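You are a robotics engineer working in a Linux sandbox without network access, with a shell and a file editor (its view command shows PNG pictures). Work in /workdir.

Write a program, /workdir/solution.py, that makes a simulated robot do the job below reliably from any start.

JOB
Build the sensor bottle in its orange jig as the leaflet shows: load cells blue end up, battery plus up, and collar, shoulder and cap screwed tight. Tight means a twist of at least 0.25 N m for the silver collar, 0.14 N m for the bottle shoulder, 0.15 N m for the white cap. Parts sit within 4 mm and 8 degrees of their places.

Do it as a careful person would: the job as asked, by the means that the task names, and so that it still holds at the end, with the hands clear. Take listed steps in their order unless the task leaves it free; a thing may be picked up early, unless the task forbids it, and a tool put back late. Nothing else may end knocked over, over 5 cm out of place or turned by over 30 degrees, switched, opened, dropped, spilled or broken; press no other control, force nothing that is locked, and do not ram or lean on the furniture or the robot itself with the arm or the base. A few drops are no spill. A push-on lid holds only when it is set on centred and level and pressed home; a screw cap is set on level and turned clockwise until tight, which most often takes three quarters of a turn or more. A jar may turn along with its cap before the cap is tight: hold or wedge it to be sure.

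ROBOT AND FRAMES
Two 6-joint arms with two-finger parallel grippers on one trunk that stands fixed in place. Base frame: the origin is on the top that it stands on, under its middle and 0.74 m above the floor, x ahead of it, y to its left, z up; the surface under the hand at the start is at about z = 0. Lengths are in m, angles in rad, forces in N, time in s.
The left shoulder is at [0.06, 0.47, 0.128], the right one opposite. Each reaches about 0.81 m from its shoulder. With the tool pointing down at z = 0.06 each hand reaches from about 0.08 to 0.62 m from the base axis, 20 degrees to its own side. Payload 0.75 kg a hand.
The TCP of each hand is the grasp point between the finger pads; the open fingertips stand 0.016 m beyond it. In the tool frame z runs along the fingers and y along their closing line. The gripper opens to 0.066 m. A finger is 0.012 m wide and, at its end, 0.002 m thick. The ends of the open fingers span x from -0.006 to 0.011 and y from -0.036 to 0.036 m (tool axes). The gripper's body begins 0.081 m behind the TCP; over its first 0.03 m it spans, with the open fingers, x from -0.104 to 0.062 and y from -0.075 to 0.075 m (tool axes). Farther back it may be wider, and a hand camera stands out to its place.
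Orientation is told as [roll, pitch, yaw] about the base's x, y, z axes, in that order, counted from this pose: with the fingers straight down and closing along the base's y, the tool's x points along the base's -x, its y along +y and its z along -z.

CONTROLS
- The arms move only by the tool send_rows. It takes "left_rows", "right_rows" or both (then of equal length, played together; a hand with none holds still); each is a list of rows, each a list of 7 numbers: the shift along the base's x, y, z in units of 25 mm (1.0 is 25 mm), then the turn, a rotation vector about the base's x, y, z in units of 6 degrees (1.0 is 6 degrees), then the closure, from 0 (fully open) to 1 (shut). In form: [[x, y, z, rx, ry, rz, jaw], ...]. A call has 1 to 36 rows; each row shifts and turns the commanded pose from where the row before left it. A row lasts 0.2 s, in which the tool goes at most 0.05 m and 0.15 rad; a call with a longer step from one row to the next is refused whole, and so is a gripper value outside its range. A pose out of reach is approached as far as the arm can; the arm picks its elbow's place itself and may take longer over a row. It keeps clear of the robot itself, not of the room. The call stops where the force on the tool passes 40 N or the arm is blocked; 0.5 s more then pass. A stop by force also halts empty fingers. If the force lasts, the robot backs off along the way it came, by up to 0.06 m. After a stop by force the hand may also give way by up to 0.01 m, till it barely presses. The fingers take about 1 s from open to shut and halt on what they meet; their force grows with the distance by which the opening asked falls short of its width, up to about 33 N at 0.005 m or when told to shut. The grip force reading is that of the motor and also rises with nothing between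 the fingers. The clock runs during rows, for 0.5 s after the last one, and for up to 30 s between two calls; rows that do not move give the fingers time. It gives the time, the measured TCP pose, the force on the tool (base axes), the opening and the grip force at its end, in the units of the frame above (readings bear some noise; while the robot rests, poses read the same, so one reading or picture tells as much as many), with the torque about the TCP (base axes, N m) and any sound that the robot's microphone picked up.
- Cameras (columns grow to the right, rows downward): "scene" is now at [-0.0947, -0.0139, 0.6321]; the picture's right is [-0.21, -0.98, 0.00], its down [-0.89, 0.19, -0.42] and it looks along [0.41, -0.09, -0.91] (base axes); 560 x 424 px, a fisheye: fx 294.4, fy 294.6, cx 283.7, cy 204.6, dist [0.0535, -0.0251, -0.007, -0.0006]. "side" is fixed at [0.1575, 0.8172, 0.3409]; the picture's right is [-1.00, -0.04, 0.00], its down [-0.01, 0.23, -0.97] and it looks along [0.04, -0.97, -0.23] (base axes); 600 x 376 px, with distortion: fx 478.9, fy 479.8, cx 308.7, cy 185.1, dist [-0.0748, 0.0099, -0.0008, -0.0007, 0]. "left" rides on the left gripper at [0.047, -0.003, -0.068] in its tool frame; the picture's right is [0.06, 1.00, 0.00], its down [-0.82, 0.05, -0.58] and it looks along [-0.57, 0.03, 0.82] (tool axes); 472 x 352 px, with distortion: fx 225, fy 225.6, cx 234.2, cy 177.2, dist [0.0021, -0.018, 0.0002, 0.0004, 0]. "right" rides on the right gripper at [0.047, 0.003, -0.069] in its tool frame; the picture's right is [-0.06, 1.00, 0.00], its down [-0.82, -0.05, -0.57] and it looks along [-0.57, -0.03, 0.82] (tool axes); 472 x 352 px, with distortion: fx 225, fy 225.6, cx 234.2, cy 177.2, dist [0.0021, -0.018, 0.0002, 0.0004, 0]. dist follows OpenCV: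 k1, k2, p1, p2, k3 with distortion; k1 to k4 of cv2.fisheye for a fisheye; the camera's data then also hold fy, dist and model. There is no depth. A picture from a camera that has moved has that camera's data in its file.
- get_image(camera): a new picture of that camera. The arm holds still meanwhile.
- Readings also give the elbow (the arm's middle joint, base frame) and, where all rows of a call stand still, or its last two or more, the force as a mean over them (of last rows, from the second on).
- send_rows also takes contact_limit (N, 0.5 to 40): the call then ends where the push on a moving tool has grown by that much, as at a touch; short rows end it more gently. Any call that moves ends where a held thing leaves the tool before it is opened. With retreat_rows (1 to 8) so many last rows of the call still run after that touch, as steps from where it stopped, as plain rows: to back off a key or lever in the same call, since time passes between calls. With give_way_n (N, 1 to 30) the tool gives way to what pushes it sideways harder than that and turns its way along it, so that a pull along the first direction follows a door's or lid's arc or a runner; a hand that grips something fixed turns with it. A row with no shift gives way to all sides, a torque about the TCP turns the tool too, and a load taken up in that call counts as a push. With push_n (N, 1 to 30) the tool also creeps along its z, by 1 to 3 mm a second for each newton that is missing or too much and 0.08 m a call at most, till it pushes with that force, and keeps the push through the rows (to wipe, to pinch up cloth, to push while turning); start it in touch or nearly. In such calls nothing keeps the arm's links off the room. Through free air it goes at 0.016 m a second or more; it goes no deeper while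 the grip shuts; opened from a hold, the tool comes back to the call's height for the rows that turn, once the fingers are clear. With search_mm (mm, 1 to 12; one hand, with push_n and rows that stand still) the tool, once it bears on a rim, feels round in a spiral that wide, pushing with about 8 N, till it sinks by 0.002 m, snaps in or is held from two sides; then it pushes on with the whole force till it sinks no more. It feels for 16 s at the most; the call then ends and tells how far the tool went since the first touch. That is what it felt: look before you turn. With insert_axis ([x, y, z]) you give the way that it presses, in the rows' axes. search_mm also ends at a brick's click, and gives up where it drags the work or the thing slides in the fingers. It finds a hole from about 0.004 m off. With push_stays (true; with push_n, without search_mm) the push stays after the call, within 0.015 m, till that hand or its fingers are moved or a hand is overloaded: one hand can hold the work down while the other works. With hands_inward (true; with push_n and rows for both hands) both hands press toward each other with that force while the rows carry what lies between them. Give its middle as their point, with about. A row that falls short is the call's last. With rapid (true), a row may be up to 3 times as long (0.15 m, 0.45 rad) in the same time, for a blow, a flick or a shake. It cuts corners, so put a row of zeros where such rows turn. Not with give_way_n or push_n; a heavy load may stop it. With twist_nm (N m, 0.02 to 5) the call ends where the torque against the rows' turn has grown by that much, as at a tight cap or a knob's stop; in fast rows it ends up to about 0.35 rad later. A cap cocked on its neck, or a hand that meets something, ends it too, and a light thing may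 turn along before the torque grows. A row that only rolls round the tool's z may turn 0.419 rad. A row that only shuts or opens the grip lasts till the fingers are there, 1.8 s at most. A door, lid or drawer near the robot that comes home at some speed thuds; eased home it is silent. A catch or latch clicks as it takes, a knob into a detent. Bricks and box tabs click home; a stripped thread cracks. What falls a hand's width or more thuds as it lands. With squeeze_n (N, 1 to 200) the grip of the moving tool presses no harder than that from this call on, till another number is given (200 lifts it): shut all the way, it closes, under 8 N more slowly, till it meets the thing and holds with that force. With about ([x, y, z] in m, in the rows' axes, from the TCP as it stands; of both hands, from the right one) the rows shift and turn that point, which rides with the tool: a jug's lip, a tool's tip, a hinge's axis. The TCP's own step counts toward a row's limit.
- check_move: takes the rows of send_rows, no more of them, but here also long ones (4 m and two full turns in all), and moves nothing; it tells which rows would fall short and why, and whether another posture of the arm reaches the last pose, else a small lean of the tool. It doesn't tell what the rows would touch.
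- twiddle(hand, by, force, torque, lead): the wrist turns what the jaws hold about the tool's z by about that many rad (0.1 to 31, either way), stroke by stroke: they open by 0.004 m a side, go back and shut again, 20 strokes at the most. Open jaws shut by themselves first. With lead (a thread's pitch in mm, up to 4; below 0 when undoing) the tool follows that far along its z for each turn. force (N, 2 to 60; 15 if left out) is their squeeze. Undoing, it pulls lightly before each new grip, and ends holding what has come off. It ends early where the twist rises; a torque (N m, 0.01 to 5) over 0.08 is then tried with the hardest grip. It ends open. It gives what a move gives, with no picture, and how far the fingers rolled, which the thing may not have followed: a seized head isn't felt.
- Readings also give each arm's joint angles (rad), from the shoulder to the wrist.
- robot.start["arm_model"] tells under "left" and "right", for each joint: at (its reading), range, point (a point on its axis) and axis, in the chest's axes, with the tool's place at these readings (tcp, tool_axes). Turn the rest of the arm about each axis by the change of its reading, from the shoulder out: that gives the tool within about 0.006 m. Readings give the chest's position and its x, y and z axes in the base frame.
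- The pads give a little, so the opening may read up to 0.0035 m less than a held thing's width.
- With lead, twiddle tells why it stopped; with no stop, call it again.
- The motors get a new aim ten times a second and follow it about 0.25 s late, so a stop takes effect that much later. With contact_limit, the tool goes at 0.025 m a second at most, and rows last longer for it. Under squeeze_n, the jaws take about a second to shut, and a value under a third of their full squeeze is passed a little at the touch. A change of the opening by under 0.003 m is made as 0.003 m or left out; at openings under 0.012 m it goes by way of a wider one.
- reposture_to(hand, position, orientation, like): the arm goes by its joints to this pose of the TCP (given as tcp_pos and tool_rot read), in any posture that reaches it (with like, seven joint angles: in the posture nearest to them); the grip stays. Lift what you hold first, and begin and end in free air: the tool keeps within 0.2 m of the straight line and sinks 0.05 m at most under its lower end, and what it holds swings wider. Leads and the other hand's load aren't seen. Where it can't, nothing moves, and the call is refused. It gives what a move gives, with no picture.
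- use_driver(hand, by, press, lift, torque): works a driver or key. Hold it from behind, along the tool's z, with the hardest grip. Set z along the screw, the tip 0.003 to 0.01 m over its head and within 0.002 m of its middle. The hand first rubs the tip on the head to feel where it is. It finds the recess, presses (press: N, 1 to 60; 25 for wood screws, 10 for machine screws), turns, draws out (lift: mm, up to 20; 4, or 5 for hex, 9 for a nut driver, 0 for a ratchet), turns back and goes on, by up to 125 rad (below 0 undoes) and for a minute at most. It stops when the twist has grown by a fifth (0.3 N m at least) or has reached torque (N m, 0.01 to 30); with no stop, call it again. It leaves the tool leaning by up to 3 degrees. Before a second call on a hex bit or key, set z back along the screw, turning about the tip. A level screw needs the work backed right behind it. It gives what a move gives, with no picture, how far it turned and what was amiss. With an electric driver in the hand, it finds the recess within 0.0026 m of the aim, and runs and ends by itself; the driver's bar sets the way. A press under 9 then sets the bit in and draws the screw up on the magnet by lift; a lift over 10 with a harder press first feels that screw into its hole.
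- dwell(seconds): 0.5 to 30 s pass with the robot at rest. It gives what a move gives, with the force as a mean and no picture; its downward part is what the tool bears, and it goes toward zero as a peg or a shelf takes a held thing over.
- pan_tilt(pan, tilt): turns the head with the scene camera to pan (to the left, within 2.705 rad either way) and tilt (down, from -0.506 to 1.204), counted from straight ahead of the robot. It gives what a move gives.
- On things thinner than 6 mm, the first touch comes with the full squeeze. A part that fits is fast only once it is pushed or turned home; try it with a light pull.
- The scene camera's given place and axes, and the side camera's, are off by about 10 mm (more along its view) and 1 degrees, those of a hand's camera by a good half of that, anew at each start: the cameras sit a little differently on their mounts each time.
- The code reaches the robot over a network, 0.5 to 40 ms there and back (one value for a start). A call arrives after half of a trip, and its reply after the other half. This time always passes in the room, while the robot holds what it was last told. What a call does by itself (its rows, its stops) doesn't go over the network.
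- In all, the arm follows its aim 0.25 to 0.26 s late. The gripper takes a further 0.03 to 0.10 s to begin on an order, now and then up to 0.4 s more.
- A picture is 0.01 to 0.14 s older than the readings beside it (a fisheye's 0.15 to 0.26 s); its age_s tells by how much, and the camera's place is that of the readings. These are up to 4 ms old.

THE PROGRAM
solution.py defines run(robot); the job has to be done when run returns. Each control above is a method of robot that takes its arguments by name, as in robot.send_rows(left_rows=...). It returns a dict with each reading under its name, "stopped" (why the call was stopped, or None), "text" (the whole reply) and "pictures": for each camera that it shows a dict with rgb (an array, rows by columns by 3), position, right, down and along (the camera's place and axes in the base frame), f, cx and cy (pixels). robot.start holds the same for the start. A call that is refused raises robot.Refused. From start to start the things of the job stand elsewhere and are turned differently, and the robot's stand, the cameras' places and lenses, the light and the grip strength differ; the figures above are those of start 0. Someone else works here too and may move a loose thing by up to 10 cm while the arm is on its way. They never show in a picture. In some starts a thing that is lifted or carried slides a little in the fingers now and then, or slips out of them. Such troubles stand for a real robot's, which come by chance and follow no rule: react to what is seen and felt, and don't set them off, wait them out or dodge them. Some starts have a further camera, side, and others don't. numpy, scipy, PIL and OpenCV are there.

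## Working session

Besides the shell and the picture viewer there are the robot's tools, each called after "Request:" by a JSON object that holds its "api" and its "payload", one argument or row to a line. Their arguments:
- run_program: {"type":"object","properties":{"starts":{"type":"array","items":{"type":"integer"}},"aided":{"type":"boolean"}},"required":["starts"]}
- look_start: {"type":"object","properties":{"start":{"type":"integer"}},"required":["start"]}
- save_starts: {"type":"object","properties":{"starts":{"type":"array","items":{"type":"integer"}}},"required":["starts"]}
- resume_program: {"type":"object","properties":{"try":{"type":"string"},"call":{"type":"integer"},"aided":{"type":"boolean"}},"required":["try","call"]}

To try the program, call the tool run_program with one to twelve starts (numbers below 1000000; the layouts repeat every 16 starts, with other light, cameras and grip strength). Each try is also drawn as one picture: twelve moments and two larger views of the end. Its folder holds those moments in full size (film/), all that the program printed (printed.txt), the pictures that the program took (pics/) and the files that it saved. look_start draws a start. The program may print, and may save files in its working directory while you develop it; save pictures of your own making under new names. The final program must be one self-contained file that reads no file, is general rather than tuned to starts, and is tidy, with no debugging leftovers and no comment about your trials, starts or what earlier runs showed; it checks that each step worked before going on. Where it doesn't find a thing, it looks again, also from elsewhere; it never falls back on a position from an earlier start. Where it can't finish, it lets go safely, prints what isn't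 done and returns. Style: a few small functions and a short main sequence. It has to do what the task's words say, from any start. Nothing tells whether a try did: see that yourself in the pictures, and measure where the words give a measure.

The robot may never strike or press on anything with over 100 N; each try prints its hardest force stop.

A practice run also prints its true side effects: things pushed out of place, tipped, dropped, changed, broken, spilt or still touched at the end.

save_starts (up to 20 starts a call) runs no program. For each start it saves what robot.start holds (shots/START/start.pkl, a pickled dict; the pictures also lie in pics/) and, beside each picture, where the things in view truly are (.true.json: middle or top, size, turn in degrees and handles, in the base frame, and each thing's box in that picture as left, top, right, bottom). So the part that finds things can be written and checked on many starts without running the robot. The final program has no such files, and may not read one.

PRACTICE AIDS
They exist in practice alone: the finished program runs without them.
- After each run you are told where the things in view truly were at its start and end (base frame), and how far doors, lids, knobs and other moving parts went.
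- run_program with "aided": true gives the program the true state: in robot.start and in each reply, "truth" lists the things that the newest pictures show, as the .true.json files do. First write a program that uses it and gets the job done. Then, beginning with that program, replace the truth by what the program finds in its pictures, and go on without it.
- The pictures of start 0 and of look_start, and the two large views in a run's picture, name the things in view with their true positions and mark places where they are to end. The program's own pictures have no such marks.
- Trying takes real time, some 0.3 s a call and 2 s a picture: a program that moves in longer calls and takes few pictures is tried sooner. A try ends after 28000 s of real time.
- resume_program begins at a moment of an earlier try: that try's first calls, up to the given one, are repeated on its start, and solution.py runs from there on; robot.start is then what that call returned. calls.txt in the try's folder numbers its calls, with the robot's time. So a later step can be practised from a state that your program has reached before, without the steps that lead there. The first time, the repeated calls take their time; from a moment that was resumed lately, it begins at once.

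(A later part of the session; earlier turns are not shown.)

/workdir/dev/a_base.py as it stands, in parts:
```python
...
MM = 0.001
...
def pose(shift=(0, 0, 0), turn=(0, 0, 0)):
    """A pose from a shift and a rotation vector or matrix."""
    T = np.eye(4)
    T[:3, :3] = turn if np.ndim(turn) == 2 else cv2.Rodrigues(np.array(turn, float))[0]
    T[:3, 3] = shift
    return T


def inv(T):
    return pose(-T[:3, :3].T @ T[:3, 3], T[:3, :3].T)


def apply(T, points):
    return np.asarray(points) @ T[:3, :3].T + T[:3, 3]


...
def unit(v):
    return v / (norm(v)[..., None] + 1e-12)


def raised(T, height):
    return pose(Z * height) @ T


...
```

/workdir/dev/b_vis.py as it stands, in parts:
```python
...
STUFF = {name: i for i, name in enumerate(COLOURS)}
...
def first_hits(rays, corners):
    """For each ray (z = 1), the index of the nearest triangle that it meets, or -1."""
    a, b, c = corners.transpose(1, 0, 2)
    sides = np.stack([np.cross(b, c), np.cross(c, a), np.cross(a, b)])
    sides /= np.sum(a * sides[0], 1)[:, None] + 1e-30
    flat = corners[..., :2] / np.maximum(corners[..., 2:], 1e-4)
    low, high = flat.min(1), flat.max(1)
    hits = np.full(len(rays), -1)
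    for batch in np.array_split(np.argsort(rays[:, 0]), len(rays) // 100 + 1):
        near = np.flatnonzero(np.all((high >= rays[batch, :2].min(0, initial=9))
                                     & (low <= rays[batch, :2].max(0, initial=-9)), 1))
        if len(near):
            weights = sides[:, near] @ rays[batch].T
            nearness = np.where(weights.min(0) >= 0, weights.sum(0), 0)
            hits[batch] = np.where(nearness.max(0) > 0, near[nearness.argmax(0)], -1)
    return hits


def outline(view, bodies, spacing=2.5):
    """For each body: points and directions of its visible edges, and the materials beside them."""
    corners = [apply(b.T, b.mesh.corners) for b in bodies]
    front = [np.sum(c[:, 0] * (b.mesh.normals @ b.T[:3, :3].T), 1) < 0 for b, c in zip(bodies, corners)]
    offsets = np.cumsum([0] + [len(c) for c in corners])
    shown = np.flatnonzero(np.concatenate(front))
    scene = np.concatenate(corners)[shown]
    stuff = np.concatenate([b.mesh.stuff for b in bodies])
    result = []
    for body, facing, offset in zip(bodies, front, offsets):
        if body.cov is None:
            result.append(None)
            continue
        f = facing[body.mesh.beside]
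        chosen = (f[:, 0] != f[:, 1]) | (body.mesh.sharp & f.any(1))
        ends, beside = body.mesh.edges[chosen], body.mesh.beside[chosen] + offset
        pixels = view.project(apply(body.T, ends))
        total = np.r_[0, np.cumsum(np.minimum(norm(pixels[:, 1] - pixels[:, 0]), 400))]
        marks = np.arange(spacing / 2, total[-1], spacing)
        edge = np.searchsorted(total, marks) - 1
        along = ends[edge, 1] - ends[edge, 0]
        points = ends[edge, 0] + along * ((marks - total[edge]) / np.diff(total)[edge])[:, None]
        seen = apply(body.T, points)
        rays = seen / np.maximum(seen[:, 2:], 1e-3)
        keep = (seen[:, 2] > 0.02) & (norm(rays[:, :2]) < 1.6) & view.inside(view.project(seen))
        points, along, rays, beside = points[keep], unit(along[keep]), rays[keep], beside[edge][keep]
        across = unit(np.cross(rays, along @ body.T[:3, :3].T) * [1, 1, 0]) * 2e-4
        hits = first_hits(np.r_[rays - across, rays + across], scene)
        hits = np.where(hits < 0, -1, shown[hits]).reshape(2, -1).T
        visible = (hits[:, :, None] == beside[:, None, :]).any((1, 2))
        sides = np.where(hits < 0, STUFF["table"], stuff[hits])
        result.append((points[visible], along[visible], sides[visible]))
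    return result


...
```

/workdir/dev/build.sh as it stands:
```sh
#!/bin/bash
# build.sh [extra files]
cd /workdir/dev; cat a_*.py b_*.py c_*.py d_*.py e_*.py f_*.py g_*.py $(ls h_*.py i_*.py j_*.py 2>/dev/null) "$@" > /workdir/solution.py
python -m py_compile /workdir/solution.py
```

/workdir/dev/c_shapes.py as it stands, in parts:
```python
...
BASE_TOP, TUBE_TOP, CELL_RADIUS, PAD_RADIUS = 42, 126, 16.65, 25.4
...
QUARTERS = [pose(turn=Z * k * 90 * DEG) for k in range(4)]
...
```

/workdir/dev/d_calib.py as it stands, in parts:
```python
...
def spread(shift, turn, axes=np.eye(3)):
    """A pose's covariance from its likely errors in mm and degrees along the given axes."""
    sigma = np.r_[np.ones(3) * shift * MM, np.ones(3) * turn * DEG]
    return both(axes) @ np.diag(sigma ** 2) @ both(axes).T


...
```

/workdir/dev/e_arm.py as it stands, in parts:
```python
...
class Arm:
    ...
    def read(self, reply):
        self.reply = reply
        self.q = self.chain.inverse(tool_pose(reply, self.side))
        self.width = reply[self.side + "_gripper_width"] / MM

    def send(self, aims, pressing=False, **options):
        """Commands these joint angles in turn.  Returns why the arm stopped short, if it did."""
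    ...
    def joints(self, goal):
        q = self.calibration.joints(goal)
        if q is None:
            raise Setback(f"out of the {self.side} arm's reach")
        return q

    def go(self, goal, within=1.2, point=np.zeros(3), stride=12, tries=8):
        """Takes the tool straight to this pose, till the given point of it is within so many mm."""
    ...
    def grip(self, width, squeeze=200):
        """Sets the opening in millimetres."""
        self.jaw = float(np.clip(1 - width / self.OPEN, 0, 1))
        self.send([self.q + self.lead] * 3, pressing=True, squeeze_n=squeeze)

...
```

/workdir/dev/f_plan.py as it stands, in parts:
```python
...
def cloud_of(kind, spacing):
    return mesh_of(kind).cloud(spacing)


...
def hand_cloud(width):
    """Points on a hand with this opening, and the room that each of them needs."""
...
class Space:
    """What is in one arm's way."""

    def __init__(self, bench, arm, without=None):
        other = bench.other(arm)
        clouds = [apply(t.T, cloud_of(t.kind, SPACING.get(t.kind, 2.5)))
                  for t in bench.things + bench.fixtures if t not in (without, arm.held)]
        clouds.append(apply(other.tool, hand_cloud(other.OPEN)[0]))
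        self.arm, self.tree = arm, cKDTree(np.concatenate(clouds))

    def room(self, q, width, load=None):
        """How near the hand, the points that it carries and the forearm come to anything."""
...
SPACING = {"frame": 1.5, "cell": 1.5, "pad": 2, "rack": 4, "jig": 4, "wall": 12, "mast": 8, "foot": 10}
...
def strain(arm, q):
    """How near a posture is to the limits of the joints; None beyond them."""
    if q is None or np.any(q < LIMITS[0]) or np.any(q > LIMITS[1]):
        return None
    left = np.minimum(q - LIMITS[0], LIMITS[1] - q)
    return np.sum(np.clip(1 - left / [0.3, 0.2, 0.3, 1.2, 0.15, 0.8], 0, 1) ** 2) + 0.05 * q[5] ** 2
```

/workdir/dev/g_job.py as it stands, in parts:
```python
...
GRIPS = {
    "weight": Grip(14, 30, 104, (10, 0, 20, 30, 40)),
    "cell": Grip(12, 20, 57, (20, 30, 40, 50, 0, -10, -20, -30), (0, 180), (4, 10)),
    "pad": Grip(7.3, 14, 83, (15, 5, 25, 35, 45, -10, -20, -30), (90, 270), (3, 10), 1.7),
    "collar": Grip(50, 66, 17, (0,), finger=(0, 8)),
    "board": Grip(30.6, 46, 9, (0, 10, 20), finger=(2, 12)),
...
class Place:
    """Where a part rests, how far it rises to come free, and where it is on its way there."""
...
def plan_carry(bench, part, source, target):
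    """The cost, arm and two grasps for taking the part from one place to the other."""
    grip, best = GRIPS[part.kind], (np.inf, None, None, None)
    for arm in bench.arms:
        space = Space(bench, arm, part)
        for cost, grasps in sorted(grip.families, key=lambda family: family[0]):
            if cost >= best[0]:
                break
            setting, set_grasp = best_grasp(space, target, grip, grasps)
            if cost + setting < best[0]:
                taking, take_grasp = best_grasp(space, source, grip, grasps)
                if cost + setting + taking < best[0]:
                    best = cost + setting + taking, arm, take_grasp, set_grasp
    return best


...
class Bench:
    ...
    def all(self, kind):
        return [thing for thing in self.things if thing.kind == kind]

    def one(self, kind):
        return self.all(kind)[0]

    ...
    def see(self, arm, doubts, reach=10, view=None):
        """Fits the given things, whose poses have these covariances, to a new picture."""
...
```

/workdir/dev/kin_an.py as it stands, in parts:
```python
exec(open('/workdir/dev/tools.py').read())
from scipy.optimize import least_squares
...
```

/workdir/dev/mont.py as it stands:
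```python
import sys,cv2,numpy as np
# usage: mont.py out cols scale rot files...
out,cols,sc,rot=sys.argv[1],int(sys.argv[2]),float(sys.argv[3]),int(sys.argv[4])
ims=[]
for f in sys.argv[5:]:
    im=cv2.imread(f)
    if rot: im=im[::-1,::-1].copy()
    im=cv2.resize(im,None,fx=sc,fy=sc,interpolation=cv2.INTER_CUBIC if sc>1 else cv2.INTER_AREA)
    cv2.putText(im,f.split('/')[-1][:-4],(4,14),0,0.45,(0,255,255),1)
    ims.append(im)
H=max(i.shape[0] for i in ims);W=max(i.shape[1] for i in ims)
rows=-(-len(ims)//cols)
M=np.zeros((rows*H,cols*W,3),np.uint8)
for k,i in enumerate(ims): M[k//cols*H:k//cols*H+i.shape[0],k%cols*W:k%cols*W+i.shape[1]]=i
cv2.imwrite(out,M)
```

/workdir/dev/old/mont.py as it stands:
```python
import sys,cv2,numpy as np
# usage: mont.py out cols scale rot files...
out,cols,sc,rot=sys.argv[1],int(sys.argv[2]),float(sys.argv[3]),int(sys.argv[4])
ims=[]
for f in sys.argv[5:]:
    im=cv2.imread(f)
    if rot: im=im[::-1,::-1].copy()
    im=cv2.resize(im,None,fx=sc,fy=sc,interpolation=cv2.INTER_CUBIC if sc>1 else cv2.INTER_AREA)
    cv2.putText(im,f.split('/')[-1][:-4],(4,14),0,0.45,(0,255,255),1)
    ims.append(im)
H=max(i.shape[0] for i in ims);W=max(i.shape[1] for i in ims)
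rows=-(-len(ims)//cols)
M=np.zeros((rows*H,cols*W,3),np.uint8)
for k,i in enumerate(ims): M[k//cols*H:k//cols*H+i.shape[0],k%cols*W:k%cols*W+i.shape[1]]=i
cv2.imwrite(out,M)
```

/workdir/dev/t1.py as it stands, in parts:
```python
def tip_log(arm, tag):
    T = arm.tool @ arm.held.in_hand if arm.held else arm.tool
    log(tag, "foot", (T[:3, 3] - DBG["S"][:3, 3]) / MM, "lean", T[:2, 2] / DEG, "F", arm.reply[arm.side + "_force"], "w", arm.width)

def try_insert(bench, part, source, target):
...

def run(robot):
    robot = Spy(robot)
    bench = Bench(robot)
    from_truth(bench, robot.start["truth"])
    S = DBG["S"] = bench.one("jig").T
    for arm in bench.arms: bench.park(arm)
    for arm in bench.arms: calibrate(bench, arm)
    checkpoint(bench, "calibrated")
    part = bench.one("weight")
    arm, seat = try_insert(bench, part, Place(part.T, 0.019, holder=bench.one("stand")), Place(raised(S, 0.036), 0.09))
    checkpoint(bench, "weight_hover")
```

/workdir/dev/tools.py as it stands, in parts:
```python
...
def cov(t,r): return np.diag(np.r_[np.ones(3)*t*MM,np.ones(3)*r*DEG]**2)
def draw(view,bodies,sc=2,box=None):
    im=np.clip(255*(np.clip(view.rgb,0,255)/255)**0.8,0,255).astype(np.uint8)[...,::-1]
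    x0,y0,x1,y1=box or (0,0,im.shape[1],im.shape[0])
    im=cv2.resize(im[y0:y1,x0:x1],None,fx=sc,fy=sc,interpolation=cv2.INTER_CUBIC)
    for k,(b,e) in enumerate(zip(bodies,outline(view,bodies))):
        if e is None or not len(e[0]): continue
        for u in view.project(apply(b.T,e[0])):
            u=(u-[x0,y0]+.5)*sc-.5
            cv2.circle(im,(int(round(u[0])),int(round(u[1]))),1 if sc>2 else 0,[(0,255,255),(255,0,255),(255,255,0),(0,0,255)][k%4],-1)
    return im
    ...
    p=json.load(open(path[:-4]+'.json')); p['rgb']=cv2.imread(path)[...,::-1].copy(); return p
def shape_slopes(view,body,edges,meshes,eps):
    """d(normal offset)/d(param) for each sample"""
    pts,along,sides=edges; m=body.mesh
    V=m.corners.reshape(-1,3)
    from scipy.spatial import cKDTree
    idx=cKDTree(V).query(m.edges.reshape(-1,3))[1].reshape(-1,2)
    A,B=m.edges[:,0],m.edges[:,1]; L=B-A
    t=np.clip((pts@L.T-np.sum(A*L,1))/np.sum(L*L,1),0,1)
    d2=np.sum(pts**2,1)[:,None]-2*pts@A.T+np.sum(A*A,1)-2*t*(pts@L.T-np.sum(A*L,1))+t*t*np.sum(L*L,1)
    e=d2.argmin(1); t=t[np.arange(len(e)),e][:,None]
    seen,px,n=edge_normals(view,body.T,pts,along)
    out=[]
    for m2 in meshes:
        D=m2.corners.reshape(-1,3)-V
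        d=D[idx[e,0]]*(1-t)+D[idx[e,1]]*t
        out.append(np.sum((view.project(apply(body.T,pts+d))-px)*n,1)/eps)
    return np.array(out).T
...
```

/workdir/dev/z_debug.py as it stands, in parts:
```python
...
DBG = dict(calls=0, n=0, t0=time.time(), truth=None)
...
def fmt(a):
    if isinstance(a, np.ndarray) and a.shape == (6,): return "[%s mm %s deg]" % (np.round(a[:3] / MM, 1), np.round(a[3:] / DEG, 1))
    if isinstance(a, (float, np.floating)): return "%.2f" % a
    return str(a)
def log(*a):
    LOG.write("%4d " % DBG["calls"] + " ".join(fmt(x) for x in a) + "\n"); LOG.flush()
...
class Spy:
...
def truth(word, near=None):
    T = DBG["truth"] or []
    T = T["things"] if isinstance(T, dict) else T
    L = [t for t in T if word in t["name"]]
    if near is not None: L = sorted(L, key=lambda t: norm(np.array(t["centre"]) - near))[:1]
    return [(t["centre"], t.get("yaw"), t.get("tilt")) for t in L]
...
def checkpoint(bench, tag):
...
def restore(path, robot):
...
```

View /tmp/m.png

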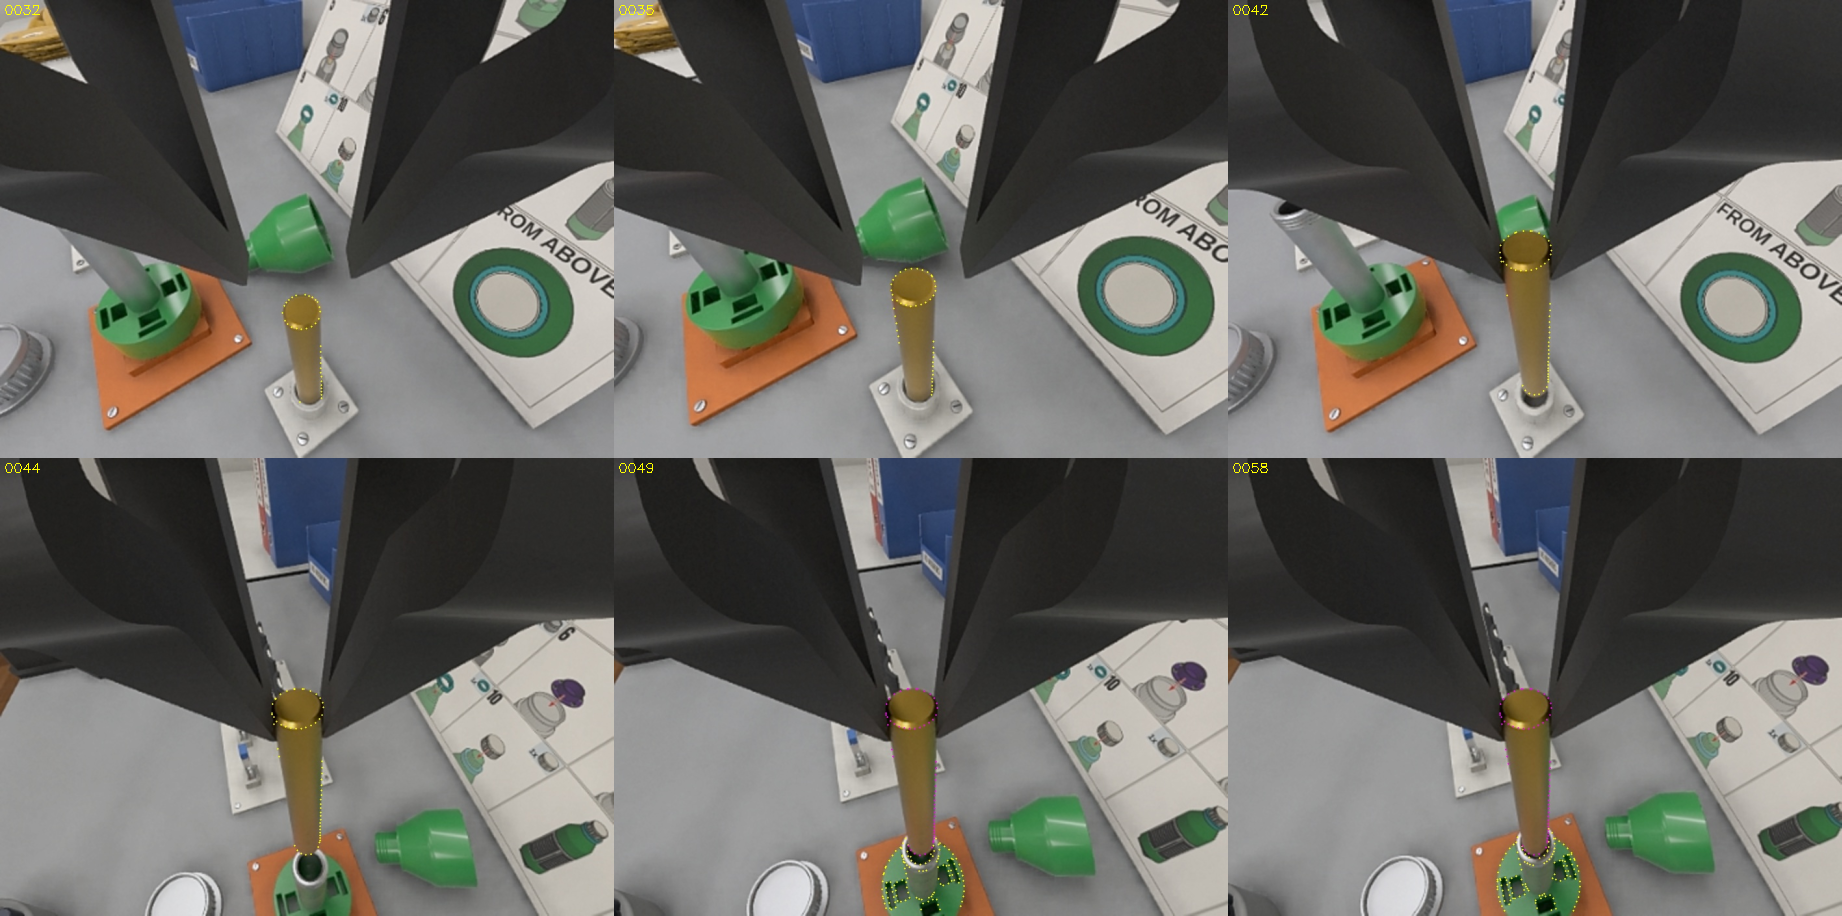

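```bash
cd /workdir; python - <<'E'
s=open('dev/b_vis.py').read()
s=s.replace('''    """For each ray (z = 1), the index of the nearest triangle that it meets, or -1."""''','''    """For each ray (z = 1), the index of the nearest triangle that it meets (or -1), and its depth."""''')
s=s.replace('''    hits = np.full(len(rays), -1)
''','''    hits, depths = np.full(len(rays), -1), np.full(len(rays), np.inf)
''')
s=s.replace('''near[nearness.argmax(0)], -1)
    return hits
''','''near[nearness.argmax(0)], -1)
            depths[batch] = 1 / (nearness.max(0) + 1e-9)
    return hits, depths
''')
s=s.replace('''    offsets = np.cumsum([0] + [len(c) for c in corners])
''','')
s=s.replace("for body, facing, offset in zip(bodies, front, offsets):","for body, facing in zip(bodies, front):")
s=s.replace("ends, beside = body.mesh.edges[chosen], body.mesh.beside[chosen] + offset","ends = body.mesh.edges[chosen]")
s=s.replace("points, along, rays, beside = points[keep], unit(along[keep]), rays[keep], beside[edge][keep]","points, along, rays = points[keep], unit(along[keep]), rays[keep]")
s=s.replace('''        hits = first_hits(np.r_[rays - across, rays + across], scene)
        hits = np.where(hits < 0, -1, shown[hits]).reshape(2, -1).T
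        visible = (hits[:, :, None] == beside[:, None, :]).any((1, 2))
        sides = np.where(hits < 0, STUFF["table"], stuff[hits])
''','''        hits, depths = first_hits(np.r_[rays - across, rays + across], scene)
        visible = depths.reshape(2, -1).max(0) > seen[keep, 2] - 0.3 * MM
        sides = np.where(hits < 0, STUFF["table"], stuff[shown[hits]]).reshape(2, -1).T
''')
open('dev/b_vis.py','w').write(s)
E
cat > dev/t2.py <<'E'

def down_steps(arm, seat, heights, tag="down"):
    for h in heights:
        goal = arm.joints(raised(seat, h * MM) @ inv(arm.held.in_hand))
        lead = np.where(np.abs(goal - arm.q) > 0.001, np.sign(goal - arm.q) * arm.BAND, arm.lead)
        arm.send([goal + lead])
        tip_log(arm, "%s %.1f" % (tag, h))

def search(arm, **kw):
    r = arm.robot.send_rows(**{arm.side + "_rows": [[0] * 6 + [arm.jaw]] * 3}, insert_axis=[0, 0, -1], **kw)
    arm.read(r); arm.lead = np.zeros(6)
    log([l for l in r["text"].split("\n") if not l.startswith(("left_", "right_", "chest", "head"))])
    tip_log(arm, "searched")

def run(robot):
    robot = Spy(robot)
    bench = restore("/workdir/runs/009_start0/state_weight_hover.pkl", robot)
    S = DBG["S"] = bench.one("jig").T
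    arm = bench.arms[1]; part = arm.held; frame = bench.one("frame")
    seat = raised(S, 0.126)
    down_steps(arm, seat, [0.5, -1, -2.5, -4, -6])
    bench.see(arm, {frame: spread([2, 2, 0.7], [1, 1, 1]), part: spread([1, 1, 0.5], [1, 1, 1])}, 6)
    log(truth("frame"), truth("weight"))
    if (arm.tool @ part.in_hand)[2, 3] > 0.123:
        search(arm, push_n=6, search_mm=3)
        bench.see(arm, {frame: spread([2, 2, 0.7], [1, 1, 1]), part: spread([1, 1, 0.5], [1, 1, 1])}, 6)
        log(truth("frame"), truth("weight"))
    z = (arm.tool @ part.in_hand)[2, 3] / MM
    if z < 123:
        down_steps(arm, S, np.arange(z - 8, 33, -8))
        bench.see(arm, {frame: spread([2, 2, 0.7], [1, 1, 1]), part: spread([1, 1, 0.5], [1, 1, 1])}, 6)
        log(truth("frame"), truth("weight"))
        arm.grip(24); arm.held = None
        arm.go(raised(arm.tool, 0.03), 3)
        part.T = raised(S, 0.015)
        bench.see(arm, {frame: spread([2, 2, 0.7], [1, 1, 1]), part: spread([1, 1, 4], [1, 1, 1])}, 6)
        log(truth("frame"), truth("weight"))
        checkpoint(bench, "weight_in")
        cell = bench.all("cell")[0]
        T = S @ QUARTERS[1] @ pose([CELL_RADIUS * MM, 0, 0.027])
        arm, seat = try_insert(bench, cell, Place(cell.T, 0.014, holder=bench.one("rack")), Place(T, 0.015, T[:3, 0] * 0.03))
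        checkpoint(bench, "cell_hover")
E
python - <<'E'
s=open('/workdir/dev/t1.py').read()
open('/workdir/dev/t0.py','w').write(s[:s.index("def run(robot)")])
E
dev/build.sh z_debug.py t0.py t2.py
```

```text
(no output)
```

Request:
{"api": "resume_program", "payload": {
  "try": "009_start0",
  "call": 58,
  "aided": true
}}

```text
start 0: the program crashed; ended at 142 s after 21 calls; force stops 0; side effects: none; picture: runs/010_start0/film.png
truly, at the start (base frame, m): load cell middle [0.225, 0.277, 0.038], turned 0.0 degrees; black grip pad middle [0.281, 0.277, 0.051], turned 180.0 degrees; load cell middle [0.225, 0.222, 0.038], turned 0.0 degrees; black grip pad middle [0.281, 0.222, 0.051], turned 180.0 degrees; load cell middle [0.225, 0.167, 0.038], turned 0.0 degrees; black grip pad middle [0.281, 0.167, 0.051], turned 180.0 degrees; load cell middle [0.225, 0.112, 0.038], turned 0.0 degrees; black grip pad middle [0.281, 0.112, 0.051], turned 180.0 degrees; brass weight middle [0.32, -0.125, 0.062], turned -90.0 degrees; purple sensor board middle [0.304, -0.31, 0.007], turned -175.0 degrees; yellow battery middle [0.205, -0.256, 0.011], turned 74.0 degrees; teal light ring middle [0.118, -0.112, 0.005], turned 55.0 degrees; silver collar middle [0.147, 0.007, 0.015], turned 7.0 degrees; bottle shoulder middle [0.362, -0.014, 0.025], turned 66.0 degrees; white cap middle [0.192, -0.125, 0.009], turned -129.0 degrees; bottle frame middle [0.255, -0.02, 0.066], turned -90.0 degrees
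truly, at the end (base frame, m): load cell middle [0.225, 0.277, 0.038], turned 0.0 degrees; black grip pad middle [0.281, 0.277, 0.051], turned 180.0 degrees; load cell middle [0.225, 0.222, 0.038], turned 0.0 degrees; black grip pad middle [0.281, 0.222, 0.051], turned 180.0 degrees; load cell middle [0.225, 0.167, 0.038], turned 0.0 degrees; black grip pad middle [0.281, 0.167, 0.051], turned 180.0 degrees; load cell middle [0.225, 0.112, 0.038], turned 0.0 degrees; black grip pad middle [0.281, 0.112, 0.051], turned 180.0 degrees; brass weight middle [0.255, -0.021, 0.082], turned -77.0 degrees; purple sensor board middle [0.304, -0.31, 0.007], turned -175.0 degrees; yellow battery middle [0.205, -0.256, 0.011], turned 74.0 degrees; teal light ring middle [0.118, -0.112, 0.005], turned 55.0 degrees; silver collar middle [0.147, 0.007, 0.015], turned 7.0 degrees; bottle shoulder middle [0.362, -0.014, 0.025], turned 66.0 degrees; white cap middle [0.192, -0.125, 0.009], turned -129.0 degrees; bottle frame middle [0.255, -0.02, 0.066], turned -90.0 degrees
truly, parts that move: oscilloscope scale knob turns from 0 (shut) to 270 (open) degrees: 0 at the start, 0 to 0 on the way, 0 at the end
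Traceback (most recent call last):
  File "solution.py", line 1138, in run
    arm, seat = try_insert(bench, cell, Place(cell.T, 0.014, holder=bench.one("rack")), Place(T, 0.015, T[:3, 0] * 0.03))
                ~~~~~~~~~~^^^^^^^^^^^^^^^^^^^^^^^^^^^^^^^^^^^^^^^^^^^^^^^^^^^^^^^^^^^^^^^^^^^^^^^^^^^^^^^^^^^^^^^^^^^^^^^
  File "solution.py", line 1082, in try_insert
    log("plan", part.kind, cost, arm.side, "%.1f s" % (time.time() - t0))
                                 ^^^^^^^^
AttributeError: 'NoneType' object has no attribute 'side'
```

```bash
cd /workdir; cat runs/010_start0/log.txt; python dev/mont.py /tmp/m.png 3 0.65 0 $(ls runs/010_start0/ov/*.jpg | tail -6)
```

```text
  59 down 0.5 foot [  1.6  -0.9 128.8] lean [-0.3 -0. ] F [-4.1, -11.0, -6.6] w 12.90
  60 down -1.0 foot [ -0.8   0.6 123.7] lean [ 0.2 -0.2] F [2.6, 3.8, 1.7] w 12.90
  61 down -2.5 foot [ -0.8  -1.3 123.1] lean [0.1 0.3] F [-2.3, -6.2, -3.5] w 12.90
  62 down -4.0 foot [ -0.4  -0.8 122.9] lean [-0.   0.2] F [2.5, 4.3, -0.7] w 12.90
  63 down -6.0 foot [ -0.7   0.5 118. ] lean [0.2 0.1] F [4.0, 11.5, 2.9] w 12.90
  64 see frame [[ 0.3 -0.5 -0.2] mm [-0.1  0.   0. ] deg] weight [[ 0.1  0.5 -0. ] mm [ 0.3 -0.  -0. ] deg] 0.85/190 0.80/101
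  64 [([0.255, -0.019, 0.066], -90.0, 1)] [([0.255, -0.019, 0.173], -76.0, 0)]
  65 down 109.9 foot [  0.8  -0.4 108.9] lean [-0.2  0.1] F [5.2, 10.8, 2.8] w 12.90
  66 down 101.9 foot [ -1.9   0.2 100.7] lean [ 0.1 -0. ] F [4.5, 12.4, 1.4] w 12.90
  67 down 93.9 foot [-0.2 -0.5 91.5] lean [ 0.1 -0.1] F [3.3, 8.7, 0.7] w 12.90
  68 down 85.9 foot [-0.6 -2.7 83.8] lean [0.1 0.4] F [2.0, 5.4, 2.7] w 12.90
  69 down 77.9 foot [-0.9 -2.7 73.6] lean [0.1 0.4] F [3.4, 6.4, 1.8] w 12.90
  70 down 69.9 foot [-1.6 -2.9 66. ] lean [0.2 0.4] F [2.5, 7.2, 1.6] w 12.90
  71 down 61.9 foot [-1.6 -2.1 59.4] lean [0.2 0.3] F [2.7, 4.7, 0.9] w 12.90
  72 down 53.9 foot [-1.  -2.9 52.2] lean [0.  0.3] F [2.1, 4.7, 1.5] w 12.90
  73 down 45.9 foot [-2.2 -2.8 45.3] lean [0.4 0.5] F [1.1, 1.5, 2.3] w 12.90
  74 down 37.9 foot [-1.1 -2.1 36.2] lean [0.2 0.4] F [-0.1, 1.5, 0.5] w 12.90
  75 see frame [[ 0.1 -1.1  0.1] mm [-0.2 -0.  -0.2] deg] weight [[0.  0.1 0.1] mm [ 0.1 -0.  -0. ] deg] 0.85/307 0.58/32
  75 [([0.255, -0.02, 0.066], -90.0, 0)] [([0.255, -0.021, 0.091], -76.0, 0)]
  79 see frame [[ 0.2 -0.7 -0.1] mm [ 0.4 -0.1 -0.1] deg] weight [[0.1 0.  2.6] mm [-0.   0.2  0. ] deg] 0.87/266 0.48/18
  79 [([0.255, -0.02, 0.066], -90.0, 0)] [([0.255, -0.021, 0.082], -77.0, 0)]
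  79 === checkpoint weight_in real 100 s
```

View /tmp/m.png

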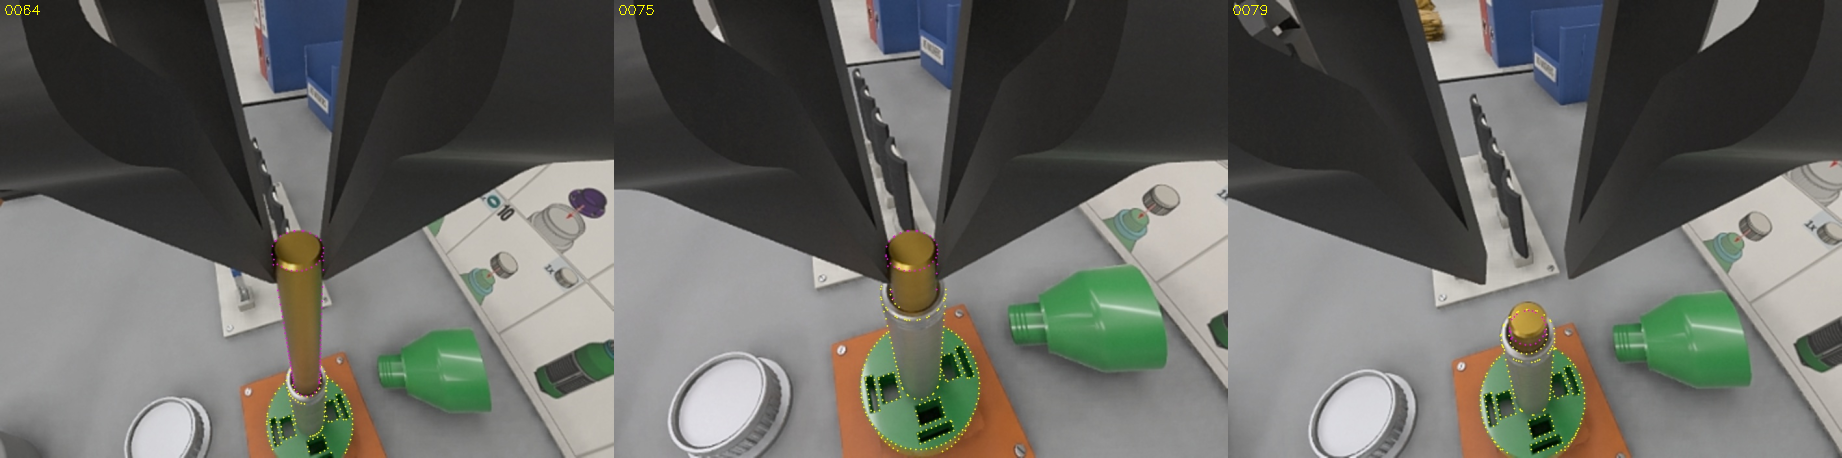

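```bash
cd /workdir; cat > dev/off.py <<'E'
import glob,os,json,sys
os.makedirs('/tmp/off',exist_ok=True); os.chdir('/tmp/off')
for f in sorted(glob.glob('/workdir/dev/[a-j]_*.py'))+['/workdir/dev/z_debug.py']: exec(compile(open(f).read(),f,'exec'))
_t=open('/workdir/dev/tools.py').read()
exec(_t[_t.index('def draw('):_t.index('def shape_slopes')]); exec(_t[_t.index('def shape_slopes'):])
def log(*a): print(*[fmt(x) for x in a])
class Fake:
    Refused=Exception
    def __init__(s,n): s.start=pickle.load(open(f'/workdir/shots/{n}/start.pkl','rb'))
E
python - <<'E'
exec(open('/workdir/dev/off.py').read())
np.set_printoptions(precision=2,suppress=True)
bench=restore('/workdir/runs/010_start0/state_weight_in.pkl',None)
S=bench.one('jig').T; bench.one('weight').T=raised(S,0.0265)
cell=bench.all('cell')[0]
T = S @ QUARTERS[1] @ pose([CELL_RADIUS * MM, 0, 0.027])
for arm in bench.arms[:1]:
    sp=Space(bench,arm,cell)
    for pl in (Place(cell.T,0.014),Place(T,0.015,T[:3,0]*.03)):
        for c,gs in GRIPS['cell'].families:
            for g in gs:
                qs=[arm.calibration.joints(P@g) for P in (pl.gate,pl.hover,pl.T)]
                print(c,qs[1],[None if q is None else (strain(arm,q) and round(strain(arm,q),2),round(sp.room(q,20)*1e3,1)) for q in qs])
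print(bench.arms[1].tool)
E
```

```text
0.0 [ 1.32  0.15  1.89 -0.4   1.04  1.53] [(np.float64(0.11), np.float64(-2.0)), (np.float64(0.12), np.float64(-4.5)), (np.float64(0.12), np.float64(5.8))]
0.0 [ 1.    0.31  1.65  0.29  1.37 -2.2 ] [(np.float64(0.27), np.float64(-5.9)), (np.float64(0.28), np.float64(-3.8)), (np.float64(0.29), np.float64(-4.3))]
0.25 [ 1.41  0.15  1.94 -0.61  1.03  1.74] [(np.float64(0.15), np.float64(-1.7)), (np.float64(0.15), np.float64(-2.4)), (np.float64(0.16), np.float64(5.2))]
0.25 [ 0.94  0.39  1.58  0.41  1.49 -2.28] [(np.float64(0.32), np.float64(-4.3)), (np.float64(0.34), np.float64(-4.3)), (np.float64(0.36), np.float64(-5.3))]
0.5 [ 1.49  0.18  1.98 -0.82  1.07  1.95] [(np.float64(0.18), np.float64(-2.4)), (np.float64(0.19), np.float64(-1.6)), (np.float64(0.2), np.float64(9.0))]
0.5 [ 0.89  0.47  1.52  0.51  1.62 -2.33] [(np.float64(0.37), np.float64(-4.1)), (np.float64(0.39), np.float64(-3.5)), (np.float64(0.43), np.float64(-3.5))]
0.75 [ 1.56  0.22  2.02 -1.    1.14  2.14] [(np.float64(0.22), np.float64(1.5)), (np.float64(0.24), np.float64(9.3)), (np.float64(0.28), np.float64(20.1))]
0.75 [ 0.85  0.56  1.46  0.61  1.74 -2.36] [(np.float64(0.4), np.float64(-2.2)), (np.float64(0.43), np.float64(1.9)), (np.float64(0.47), np.float64(-2.9))]
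0.5 [ 1.14  0.2   1.77 -0.01  1.16  1.17] [(np.float64(0.07), np.float64(-8.2)), (np.float64(0.07), np.float64(-12.4)), (np.float64(0.07), np.float64(-14.8))]
0.5 [ 1.16  0.19  1.78 -0.01  1.15 -1.96] [(np.float64(0.19), np.float64(-11.0)), (np.float64(0.19), np.float64(-13.8)), (np.float64(0.19), np.float64(-15.2))]
0.75 [1.06 0.26 1.7  0.15 1.26 1.03] [(np.float64(0.05), np.float64(-6.5)), (np.float64(0.05), np.float64(-5.1)), (np.float64(0.05), np.float64(-5.2))]
0.75 [ 1.25  0.16  1.84 -0.19  1.08 -1.79] [(np.float64(0.16), np.float64(-4.8)), (np.float64(0.16), np.float64(-4.6)), (np.float64(0.16), np.float64(-0.3))]
1.0 [0.99 0.33 1.63 0.29 1.37 0.93] [(np.float64(0.04), np.float64(-3.9)), (np.float64(0.04), np.float64(-5.2)), (np.float64(0.04), np.float64(-6.9))]
1.0 [ 1.34  0.15  1.9  -0.4   1.03 -1.59] [(np.float64(0.13), np.float64(-1.3)), (np.float64(0.13), np.float64(1.5)), (np.float64(0.12), np.float64(9.9))]
1.25 [0.93 0.41 1.57 0.41 1.5  0.85] [(np.float64(0.04), np.float64(-0.6)), (np.float64(0.04), np.float64(-3.0)), (np.float64(0.03), np.float64(-1.3))]
1.25 [ 1.43  0.15  1.95 -0.62  1.03 -1.37] [(np.float64(0.1), np.float64(14.9)), (np.float64(0.09), np.float64(21.1)), (np.float64(0.09), np.float64(27.2))]
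0.0 [ 1.23  0.95  0.45 -0.14  2.05  2.79] [(np.float64(1.26), np.float64(-34.9)), (np.float64(2.41), np.float64(-33.1)), (np.float64(1.52), np.float64(-35.6))]
0.0 [ 1.13  0.36  1.49  0.17  0.96 -0.49] [(np.float64(0.01), np.float64(-25.1)), (np.float64(0.01), np.float64(-35.4)), (np.float64(0.01), np.float64(-26.9))]
0.25 None [(None, np.float64(-32.8)), None, None]
0.25 [ 1.1   0.28  1.67  0.34  0.74 -0.65] [(np.float64(0.03), np.float64(-6.2)), (np.float64(0.02), np.float64(-15.9)), (np.float64(0.02), np.float64(-15.7))]
0.5 None [None, None, None]
0.5 [ 1.06  0.23  1.82  0.63  0.54 -0.94] [(np.float64(0.05), np.float64(-7.1)), (np.float64(0.04), np.float64(-6.9)), (np.float64(0.05), np.float64(-7.1))]
0.75 None [None, None, None]
0.75 [ 1.03  0.21  1.95  1.16  0.44 -1.47] [(np.float64(0.12), np.float64(-6.3)), (np.float64(0.11), np.float64(-6.3)), (np.float64(0.14), np.float64(-5.3))]
0.5 [ 1.19  0.56  1.13 -0.01  1.44  2.78] [(np.float64(1.17), np.float64(-31.5)), (np.float64(1.23), np.float64(-34.6)), (np.float64(1.23), np.float64(-36.4))]
0.5 [ 1.19  0.59  1.08 -0.01  1.46 -0.35] [(np.float64(0.01), np.float64(-34.2)), (np.float64(0.01), np.float64(-28.5)), (np.float64(0.01), np.float64(-32.7))]
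0.75 [1.16 0.44 1.35 0.07 1.19 2.73] [(np.float64(1.02), np.float64(-31.7)), (np.float64(1.1), np.float64(-30.1)), (np.float64(1.09), np.float64(-33.8))]
0.75 [ 1.22  0.75  0.8  -0.07  1.74 -0.33] [(np.float64(0.01), np.float64(-26.8)), (np.float64(0.01), np.float64(-32.3)), (np.float64(0.01), np.float64(-36.3))]
1.0 [1.13 0.34 1.53 0.18 0.94 2.64] [(np.float64(0.8), np.float64(-17.4)), (np.float64(0.89), np.float64(-36.3)), (np.float64(0.86), np.float64(-33.7))]
1.0 None [(np.float64(0.01), np.float64(-32.3)), None, (np.float64(1.15), np.float64(-34.4))]
1.25 [1.09 0.27 1.7  0.35 0.72 2.47] [(np.float64(0.49), np.float64(-4.4)), (np.float64(0.58), np.float64(-10.9)), (np.float64(0.53), np.float64(-7.9))]
1.25 None [(None, np.float64(-35.4)), None, None]
[[-0.26 -0.97  0.04  0.26]
 [-0.95  0.26  0.15 -0.02]
 [-0.16 -0.   -0.99  0.18]
 [ 0.    0.    0.    1.  ]]
```

```bash
cd /workdir; python - <<'E'
s=open('dev/f_plan.py').read()
s=s.replace('''    def __init__(self, bench, arm, without=None):
        other = bench.other(arm)
        clouds = [apply(t.T, cloud_of(t.kind, SPACING.get(t.kind, 2.5)))
                  for t in bench.things + bench.fixtures if t not in (without, arm.held)]
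        clouds.append(apply(other.tool, hand_cloud(other.OPEN)[0]))
''','''    def __init__(self, bench, arm, without=()):
        other = bench.other(arm)
        clouds = [apply(t.T, cloud_of(t.kind, SPACING.get(t.kind, 2.5)))
                  for t in bench.things + bench.fixtures if t not in (*without, arm.held)]
        if other not in without:
            clouds.append(apply(other.tool, hand_cloud(other.OPEN)[0]))
''')
s=s.replace("-2.85]","-2.95]").replace(" 2.85]"," 2.95]")
open('dev/f_plan.py','w').write(s)
s=open('dev/g_job.py').read()
s=s.replace("space = Space(bench, arm, part)","space = Space(bench, arm, [part, *bench.arms])")
open('dev/g_job.py','w').write(s)
s=open('dev/t2.py').read()
open('dev/t0.py','a').write(s[:s.index("def run(robot)")])
E
cat > dev/t2.py <<'E'

def run(robot):
    robot = Spy(robot)
    bench = restore("/workdir/runs/010_start0/state_weight_in.pkl", robot)
    S = DBG["S"] = bench.one("jig").T
    frame = bench.one("frame"); bench.one("weight").T = raised(S, 0.0265)
    for k, cell in zip((1, 2, 0, 3), bench.all("cell")):
        T = S @ QUARTERS[k] @ pose([CELL_RADIUS * MM, 0, 0.0265])
        arm, seat = try_insert(bench, cell, Place(cell.T, 0.014, holder=bench.one("rack")), Place(T, 0.0155, T[:3, 0] * 0.03))
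        checkpoint(bench, "cell_hover%d" % k)
        search(arm, push_n=6, search_mm=3)
        bench.see(arm, {frame: spread([2, 2, 0.7], [1, 1, 1]), cell: spread([1, 1, 0.5], [1, 1, 1])}, 6)
        log(truth("frame"), truth("cell", T[:3, 3]))
        if (arm.tool @ cell.in_hand)[2, 3] > 0.036: return
        arm.grip(20); arm.held = None; cell.T = T
        arm.go(raised(arm.tool, 0.02), 3)
        arm.go(pose(T[:3, 0] * 0.03) @ arm.tool, 3)
        bench.see(arm, {cell: spread([1, 1, 3], [3, 3, 3])}, 6)
        log(truth("frame"), truth("cell", T[:3, 3]))
        checkpoint(bench, "cell_in%d" % k)
E
dev/build.sh z_debug.py t0.py t2.py; tail -3 runs/010_start0/calls.txt
```

```text
77 141.6 s send_rows
78 142.4 s send_rows
79 142.4 s get_image
```

Request:
{"api": "resume_program", "payload": {
  "try": "010_start0",
  "call": 79,
  "aided": true
}}

```text
start 0: the program ran to its end; ended at 247 s after 67 calls; force stops 0; side effects: sb frame is still touched; sb cell3 is still touched; picture: runs/011_start0/film.png
truly, at the start (base frame, m): load cell middle [0.225, 0.277, 0.038], turned 0.0 degrees; black grip pad middle [0.281, 0.277, 0.051], turned 180.0 degrees; load cell middle [0.225, 0.222, 0.038], turned 0.0 degrees; black grip pad middle [0.281, 0.222, 0.051], turned 180.0 degrees; load cell middle [0.225, 0.167, 0.038], turned 0.0 degrees; black grip pad middle [0.281, 0.167, 0.051], turned 180.0 degrees; load cell middle [0.225, 0.112, 0.038], turned 0.0 degrees; black grip pad middle [0.281, 0.112, 0.051], turned 180.0 degrees; brass weight middle [0.32, -0.125, 0.062], turned -90.0 degrees; purple sensor board middle [0.304, -0.31, 0.007], turned -175.0 degrees; yellow battery middle [0.205, -0.256, 0.011], turned 74.0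 degrees; teal light ring middle [0.118, -0.112, 0.005], turned 55.0 degrees; silver collar middle [0.147, 0.007, 0.015], turned 7.0 degrees; bottle shoulder middle [0.362, -0.014, 0.025], turned 66.0 degrees; white cap middle [0.192, -0.125, 0.009], turned -129.0 degrees; bottle frame middle [0.255, -0.02, 0.066], turned -90.0 degrees
truly, at the end (base frame, m): load cell middle [0.225, 0.277, 0.038], turned 0.0 degrees; black grip pad middle [0.281, 0.277, 0.051], turned 180.0 degrees; load cell middle [0.225, 0.222, 0.038], turned 0.0 degrees; black grip pad middle [0.281, 0.222, 0.051], turned 180.0 degrees; load cell middle [0.236, -0.021, 0.075], turned -1.0 degrees; black grip pad middle [0.281, 0.167, 0.051], turned 180.0 degrees; load cell middle [0.257, -0.005, 0.059], turned -90.0 degrees; black grip pad middle [0.281, 0.112, 0.051], turned 180.0 degrees; brass weight middle [0.258, -0.021, 0.082], turned -77.0 degrees; purple sensor board middle [0.304, -0.31, 0.007], turned -175.0 degrees; yellow battery middle [0.205, -0.256, 0.011], turned 74.0 degrees; teal light ring middle [0.118, -0.112, 0.005], turned 55.0 degrees; silver collar middle [0.147, 0.007, 0.015], turned 7.0 degrees; bottle shoulder middle [0.362, -0.014, 0.025], turned 66.0 degrees; white cap middle [0.192, -0.125, 0.009], turned -129.0 degrees; bottle frame middle [0.257, -0.021, 0.067], turned -90.0 degrees
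truly, parts that move: oscilloscope scale knob turns from 0 (shut) to 270 (open) degrees: 0 at the start, 0 to 0 on the way, 0 at the end
```

```bash
cd /workdir; cat runs/011_start0/log.txt; python dev/mont.py /tmp/m.png 4 0.5 0 $(ls runs/011_start0/ov/*.jpg | head -12)
```

```text
  79 plan cell 0.72 left 0.4 s
  83 see cell [[0.3 0.7 0.4] mm [-0.2  1.4 -0.1] deg] 0.89/72
  90 see cell [[-1.3  0.2  0.5] mm [-0.4  0.7 -1.2] deg] 0.88/80
  93 gripped 11.10
  95 see cell [[ 0.9 -0.1  0.9] mm [-0.6 -1.9  0.8] deg] 0.98/119
  95 in hand [[ 0.9 -0.1  0.9] mm [-0.6 -1.9  0.8] deg]
  97 see cell [[0.1 0.2 0.1] mm [-0.4 -0.2 -0.6] deg] 0.89/102
  97 in hand [[0.1 0.2 0.1] mm [-0.4 -0.2 -0.6] deg]
 106 see frame [[-1.   0.   0.8] mm [0.7 0.2 0. ] deg] cell [[ 0.3  0.5 -0.2] mm [ 0.6 -0.3 -0.1] deg] 0.89/291 0.89/112
 108 seat [-0.9 16.3 27.5]
 108 hover foot [-0.7 16.3 45.2] lean [ 0.3 -0.5] F [-2.8, 7.7, -0.3] w 11.10
 109 see frame [[-0.9 -0.2  0.6] mm [ 0.6 -0.2  0.1] deg] cell [[-0.1 -0.1  0. ] mm [-0.   0.1 -0.1] deg] 0.79/265 0.77/104
 109 === checkpoint cell_hover1 real 44 s
 110 ['clock: 197.0', "left joints allow a turn about the tool's z of: [2.618, -3.491]", 'the left tool went since the first touch: [-0.0007, 0.0009, -0.0082]']
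 110 searched foot [-0.2 14.2 27.7] lean [ 0.  -0.5] F [4.2, -2.9, 8.0] w 11.20
 111 see frame [[-0.6  0.4  1.3] mm [ 3.4 -0.3  0.2] deg] cell [[ 0.3 -1.   0.2] mm [ 0.8 -0.1 -0.1] deg] 0.84/267 0.77/83
 111 [([0.255, -0.024, 0.067], -90.0, 4)] [([0.255, -0.006, 0.06], -90.0, 1)]
 118 see cell [[-0.9 -0.2  0.4] mm [-0.1 -0.3  0.3] deg] 0.98/73
 118 [([0.255, -0.02, 0.066], -90.0, 0)] [([0.255, -0.004, 0.058], -90.0, 0)]
 118 === checkpoint cell_in1 real 72 s
 118 plan cell 0.84 left 0.6 s
 121 see cell [[1.4 1.  0. ] mm [-0.4  0.1 -1.3] deg] 0.87/83
 125 see cell [[-0.8  0.5  0.8] mm [0.6 0.8 0.3] deg] 0.82/79
 128 gripped 11.10
 130 see cell [[-3.1  0.   0.9] mm [-0.4  1.1  0.4] deg] 0.97/125
 130 in hand [[-3.1  0.   0.9] mm [-0.4  1.1  0.4] deg]
 132 see cell [[0.9 0.1 0.4] mm [-0.  -1.5  0.6] deg] 0.96/122
 132 in hand [[0.9 0.1 0.4] mm [-0.  -1.5  0.6] deg]
 138 see frame [[ 0.9 -0.1  0.7] mm [-0.   0.6  0.4] deg] cell [[-0.2  0.6  0.1] mm [ 0.7  0.3 -0.1] deg] 0.70/214 0.79/105
 143 seat [-15.5  -0.2  27.4]
 143 hover foot [-15.6  -0.2  45. ] lean [ 0.6 -0.1] F [-3.2, 11.2, -0.9] w 11.10
 144 see frame [[1.2 0.1 1.1] mm [0.2 0.7 0.1] deg] cell [[-0.3  0.1  0.1] mm [0.1 0.1 0. ] deg] 0.71/198 0.89/112
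 144 === checkpoint cell_hover2 real 96 s
 145 ['clock: 246.5', "left joints allow a turn about the tool's z of: [4.363, -1.571]", 'the left tool went since the first touch: [-0.0023, 0.0004, -0.0021]']
 145 searched foot [-17.8  -0.7  43. ] lean [0.6 0.2] F [-4.6, 12.7, 8.7] w 11.20
 146 see frame [[-0.1  0.3  1.2] mm [ 0.5  2.  -0. ] deg] cell [[-0.   0.3  0.4] mm [ 0.3  0.8 -0.2] deg] 0.84/240 0.92/107
 146 [([0.257, -0.021, 0.067], -90.0, 2)] [([0.257, -0.005, 0.059], -90.0, 2)]
```

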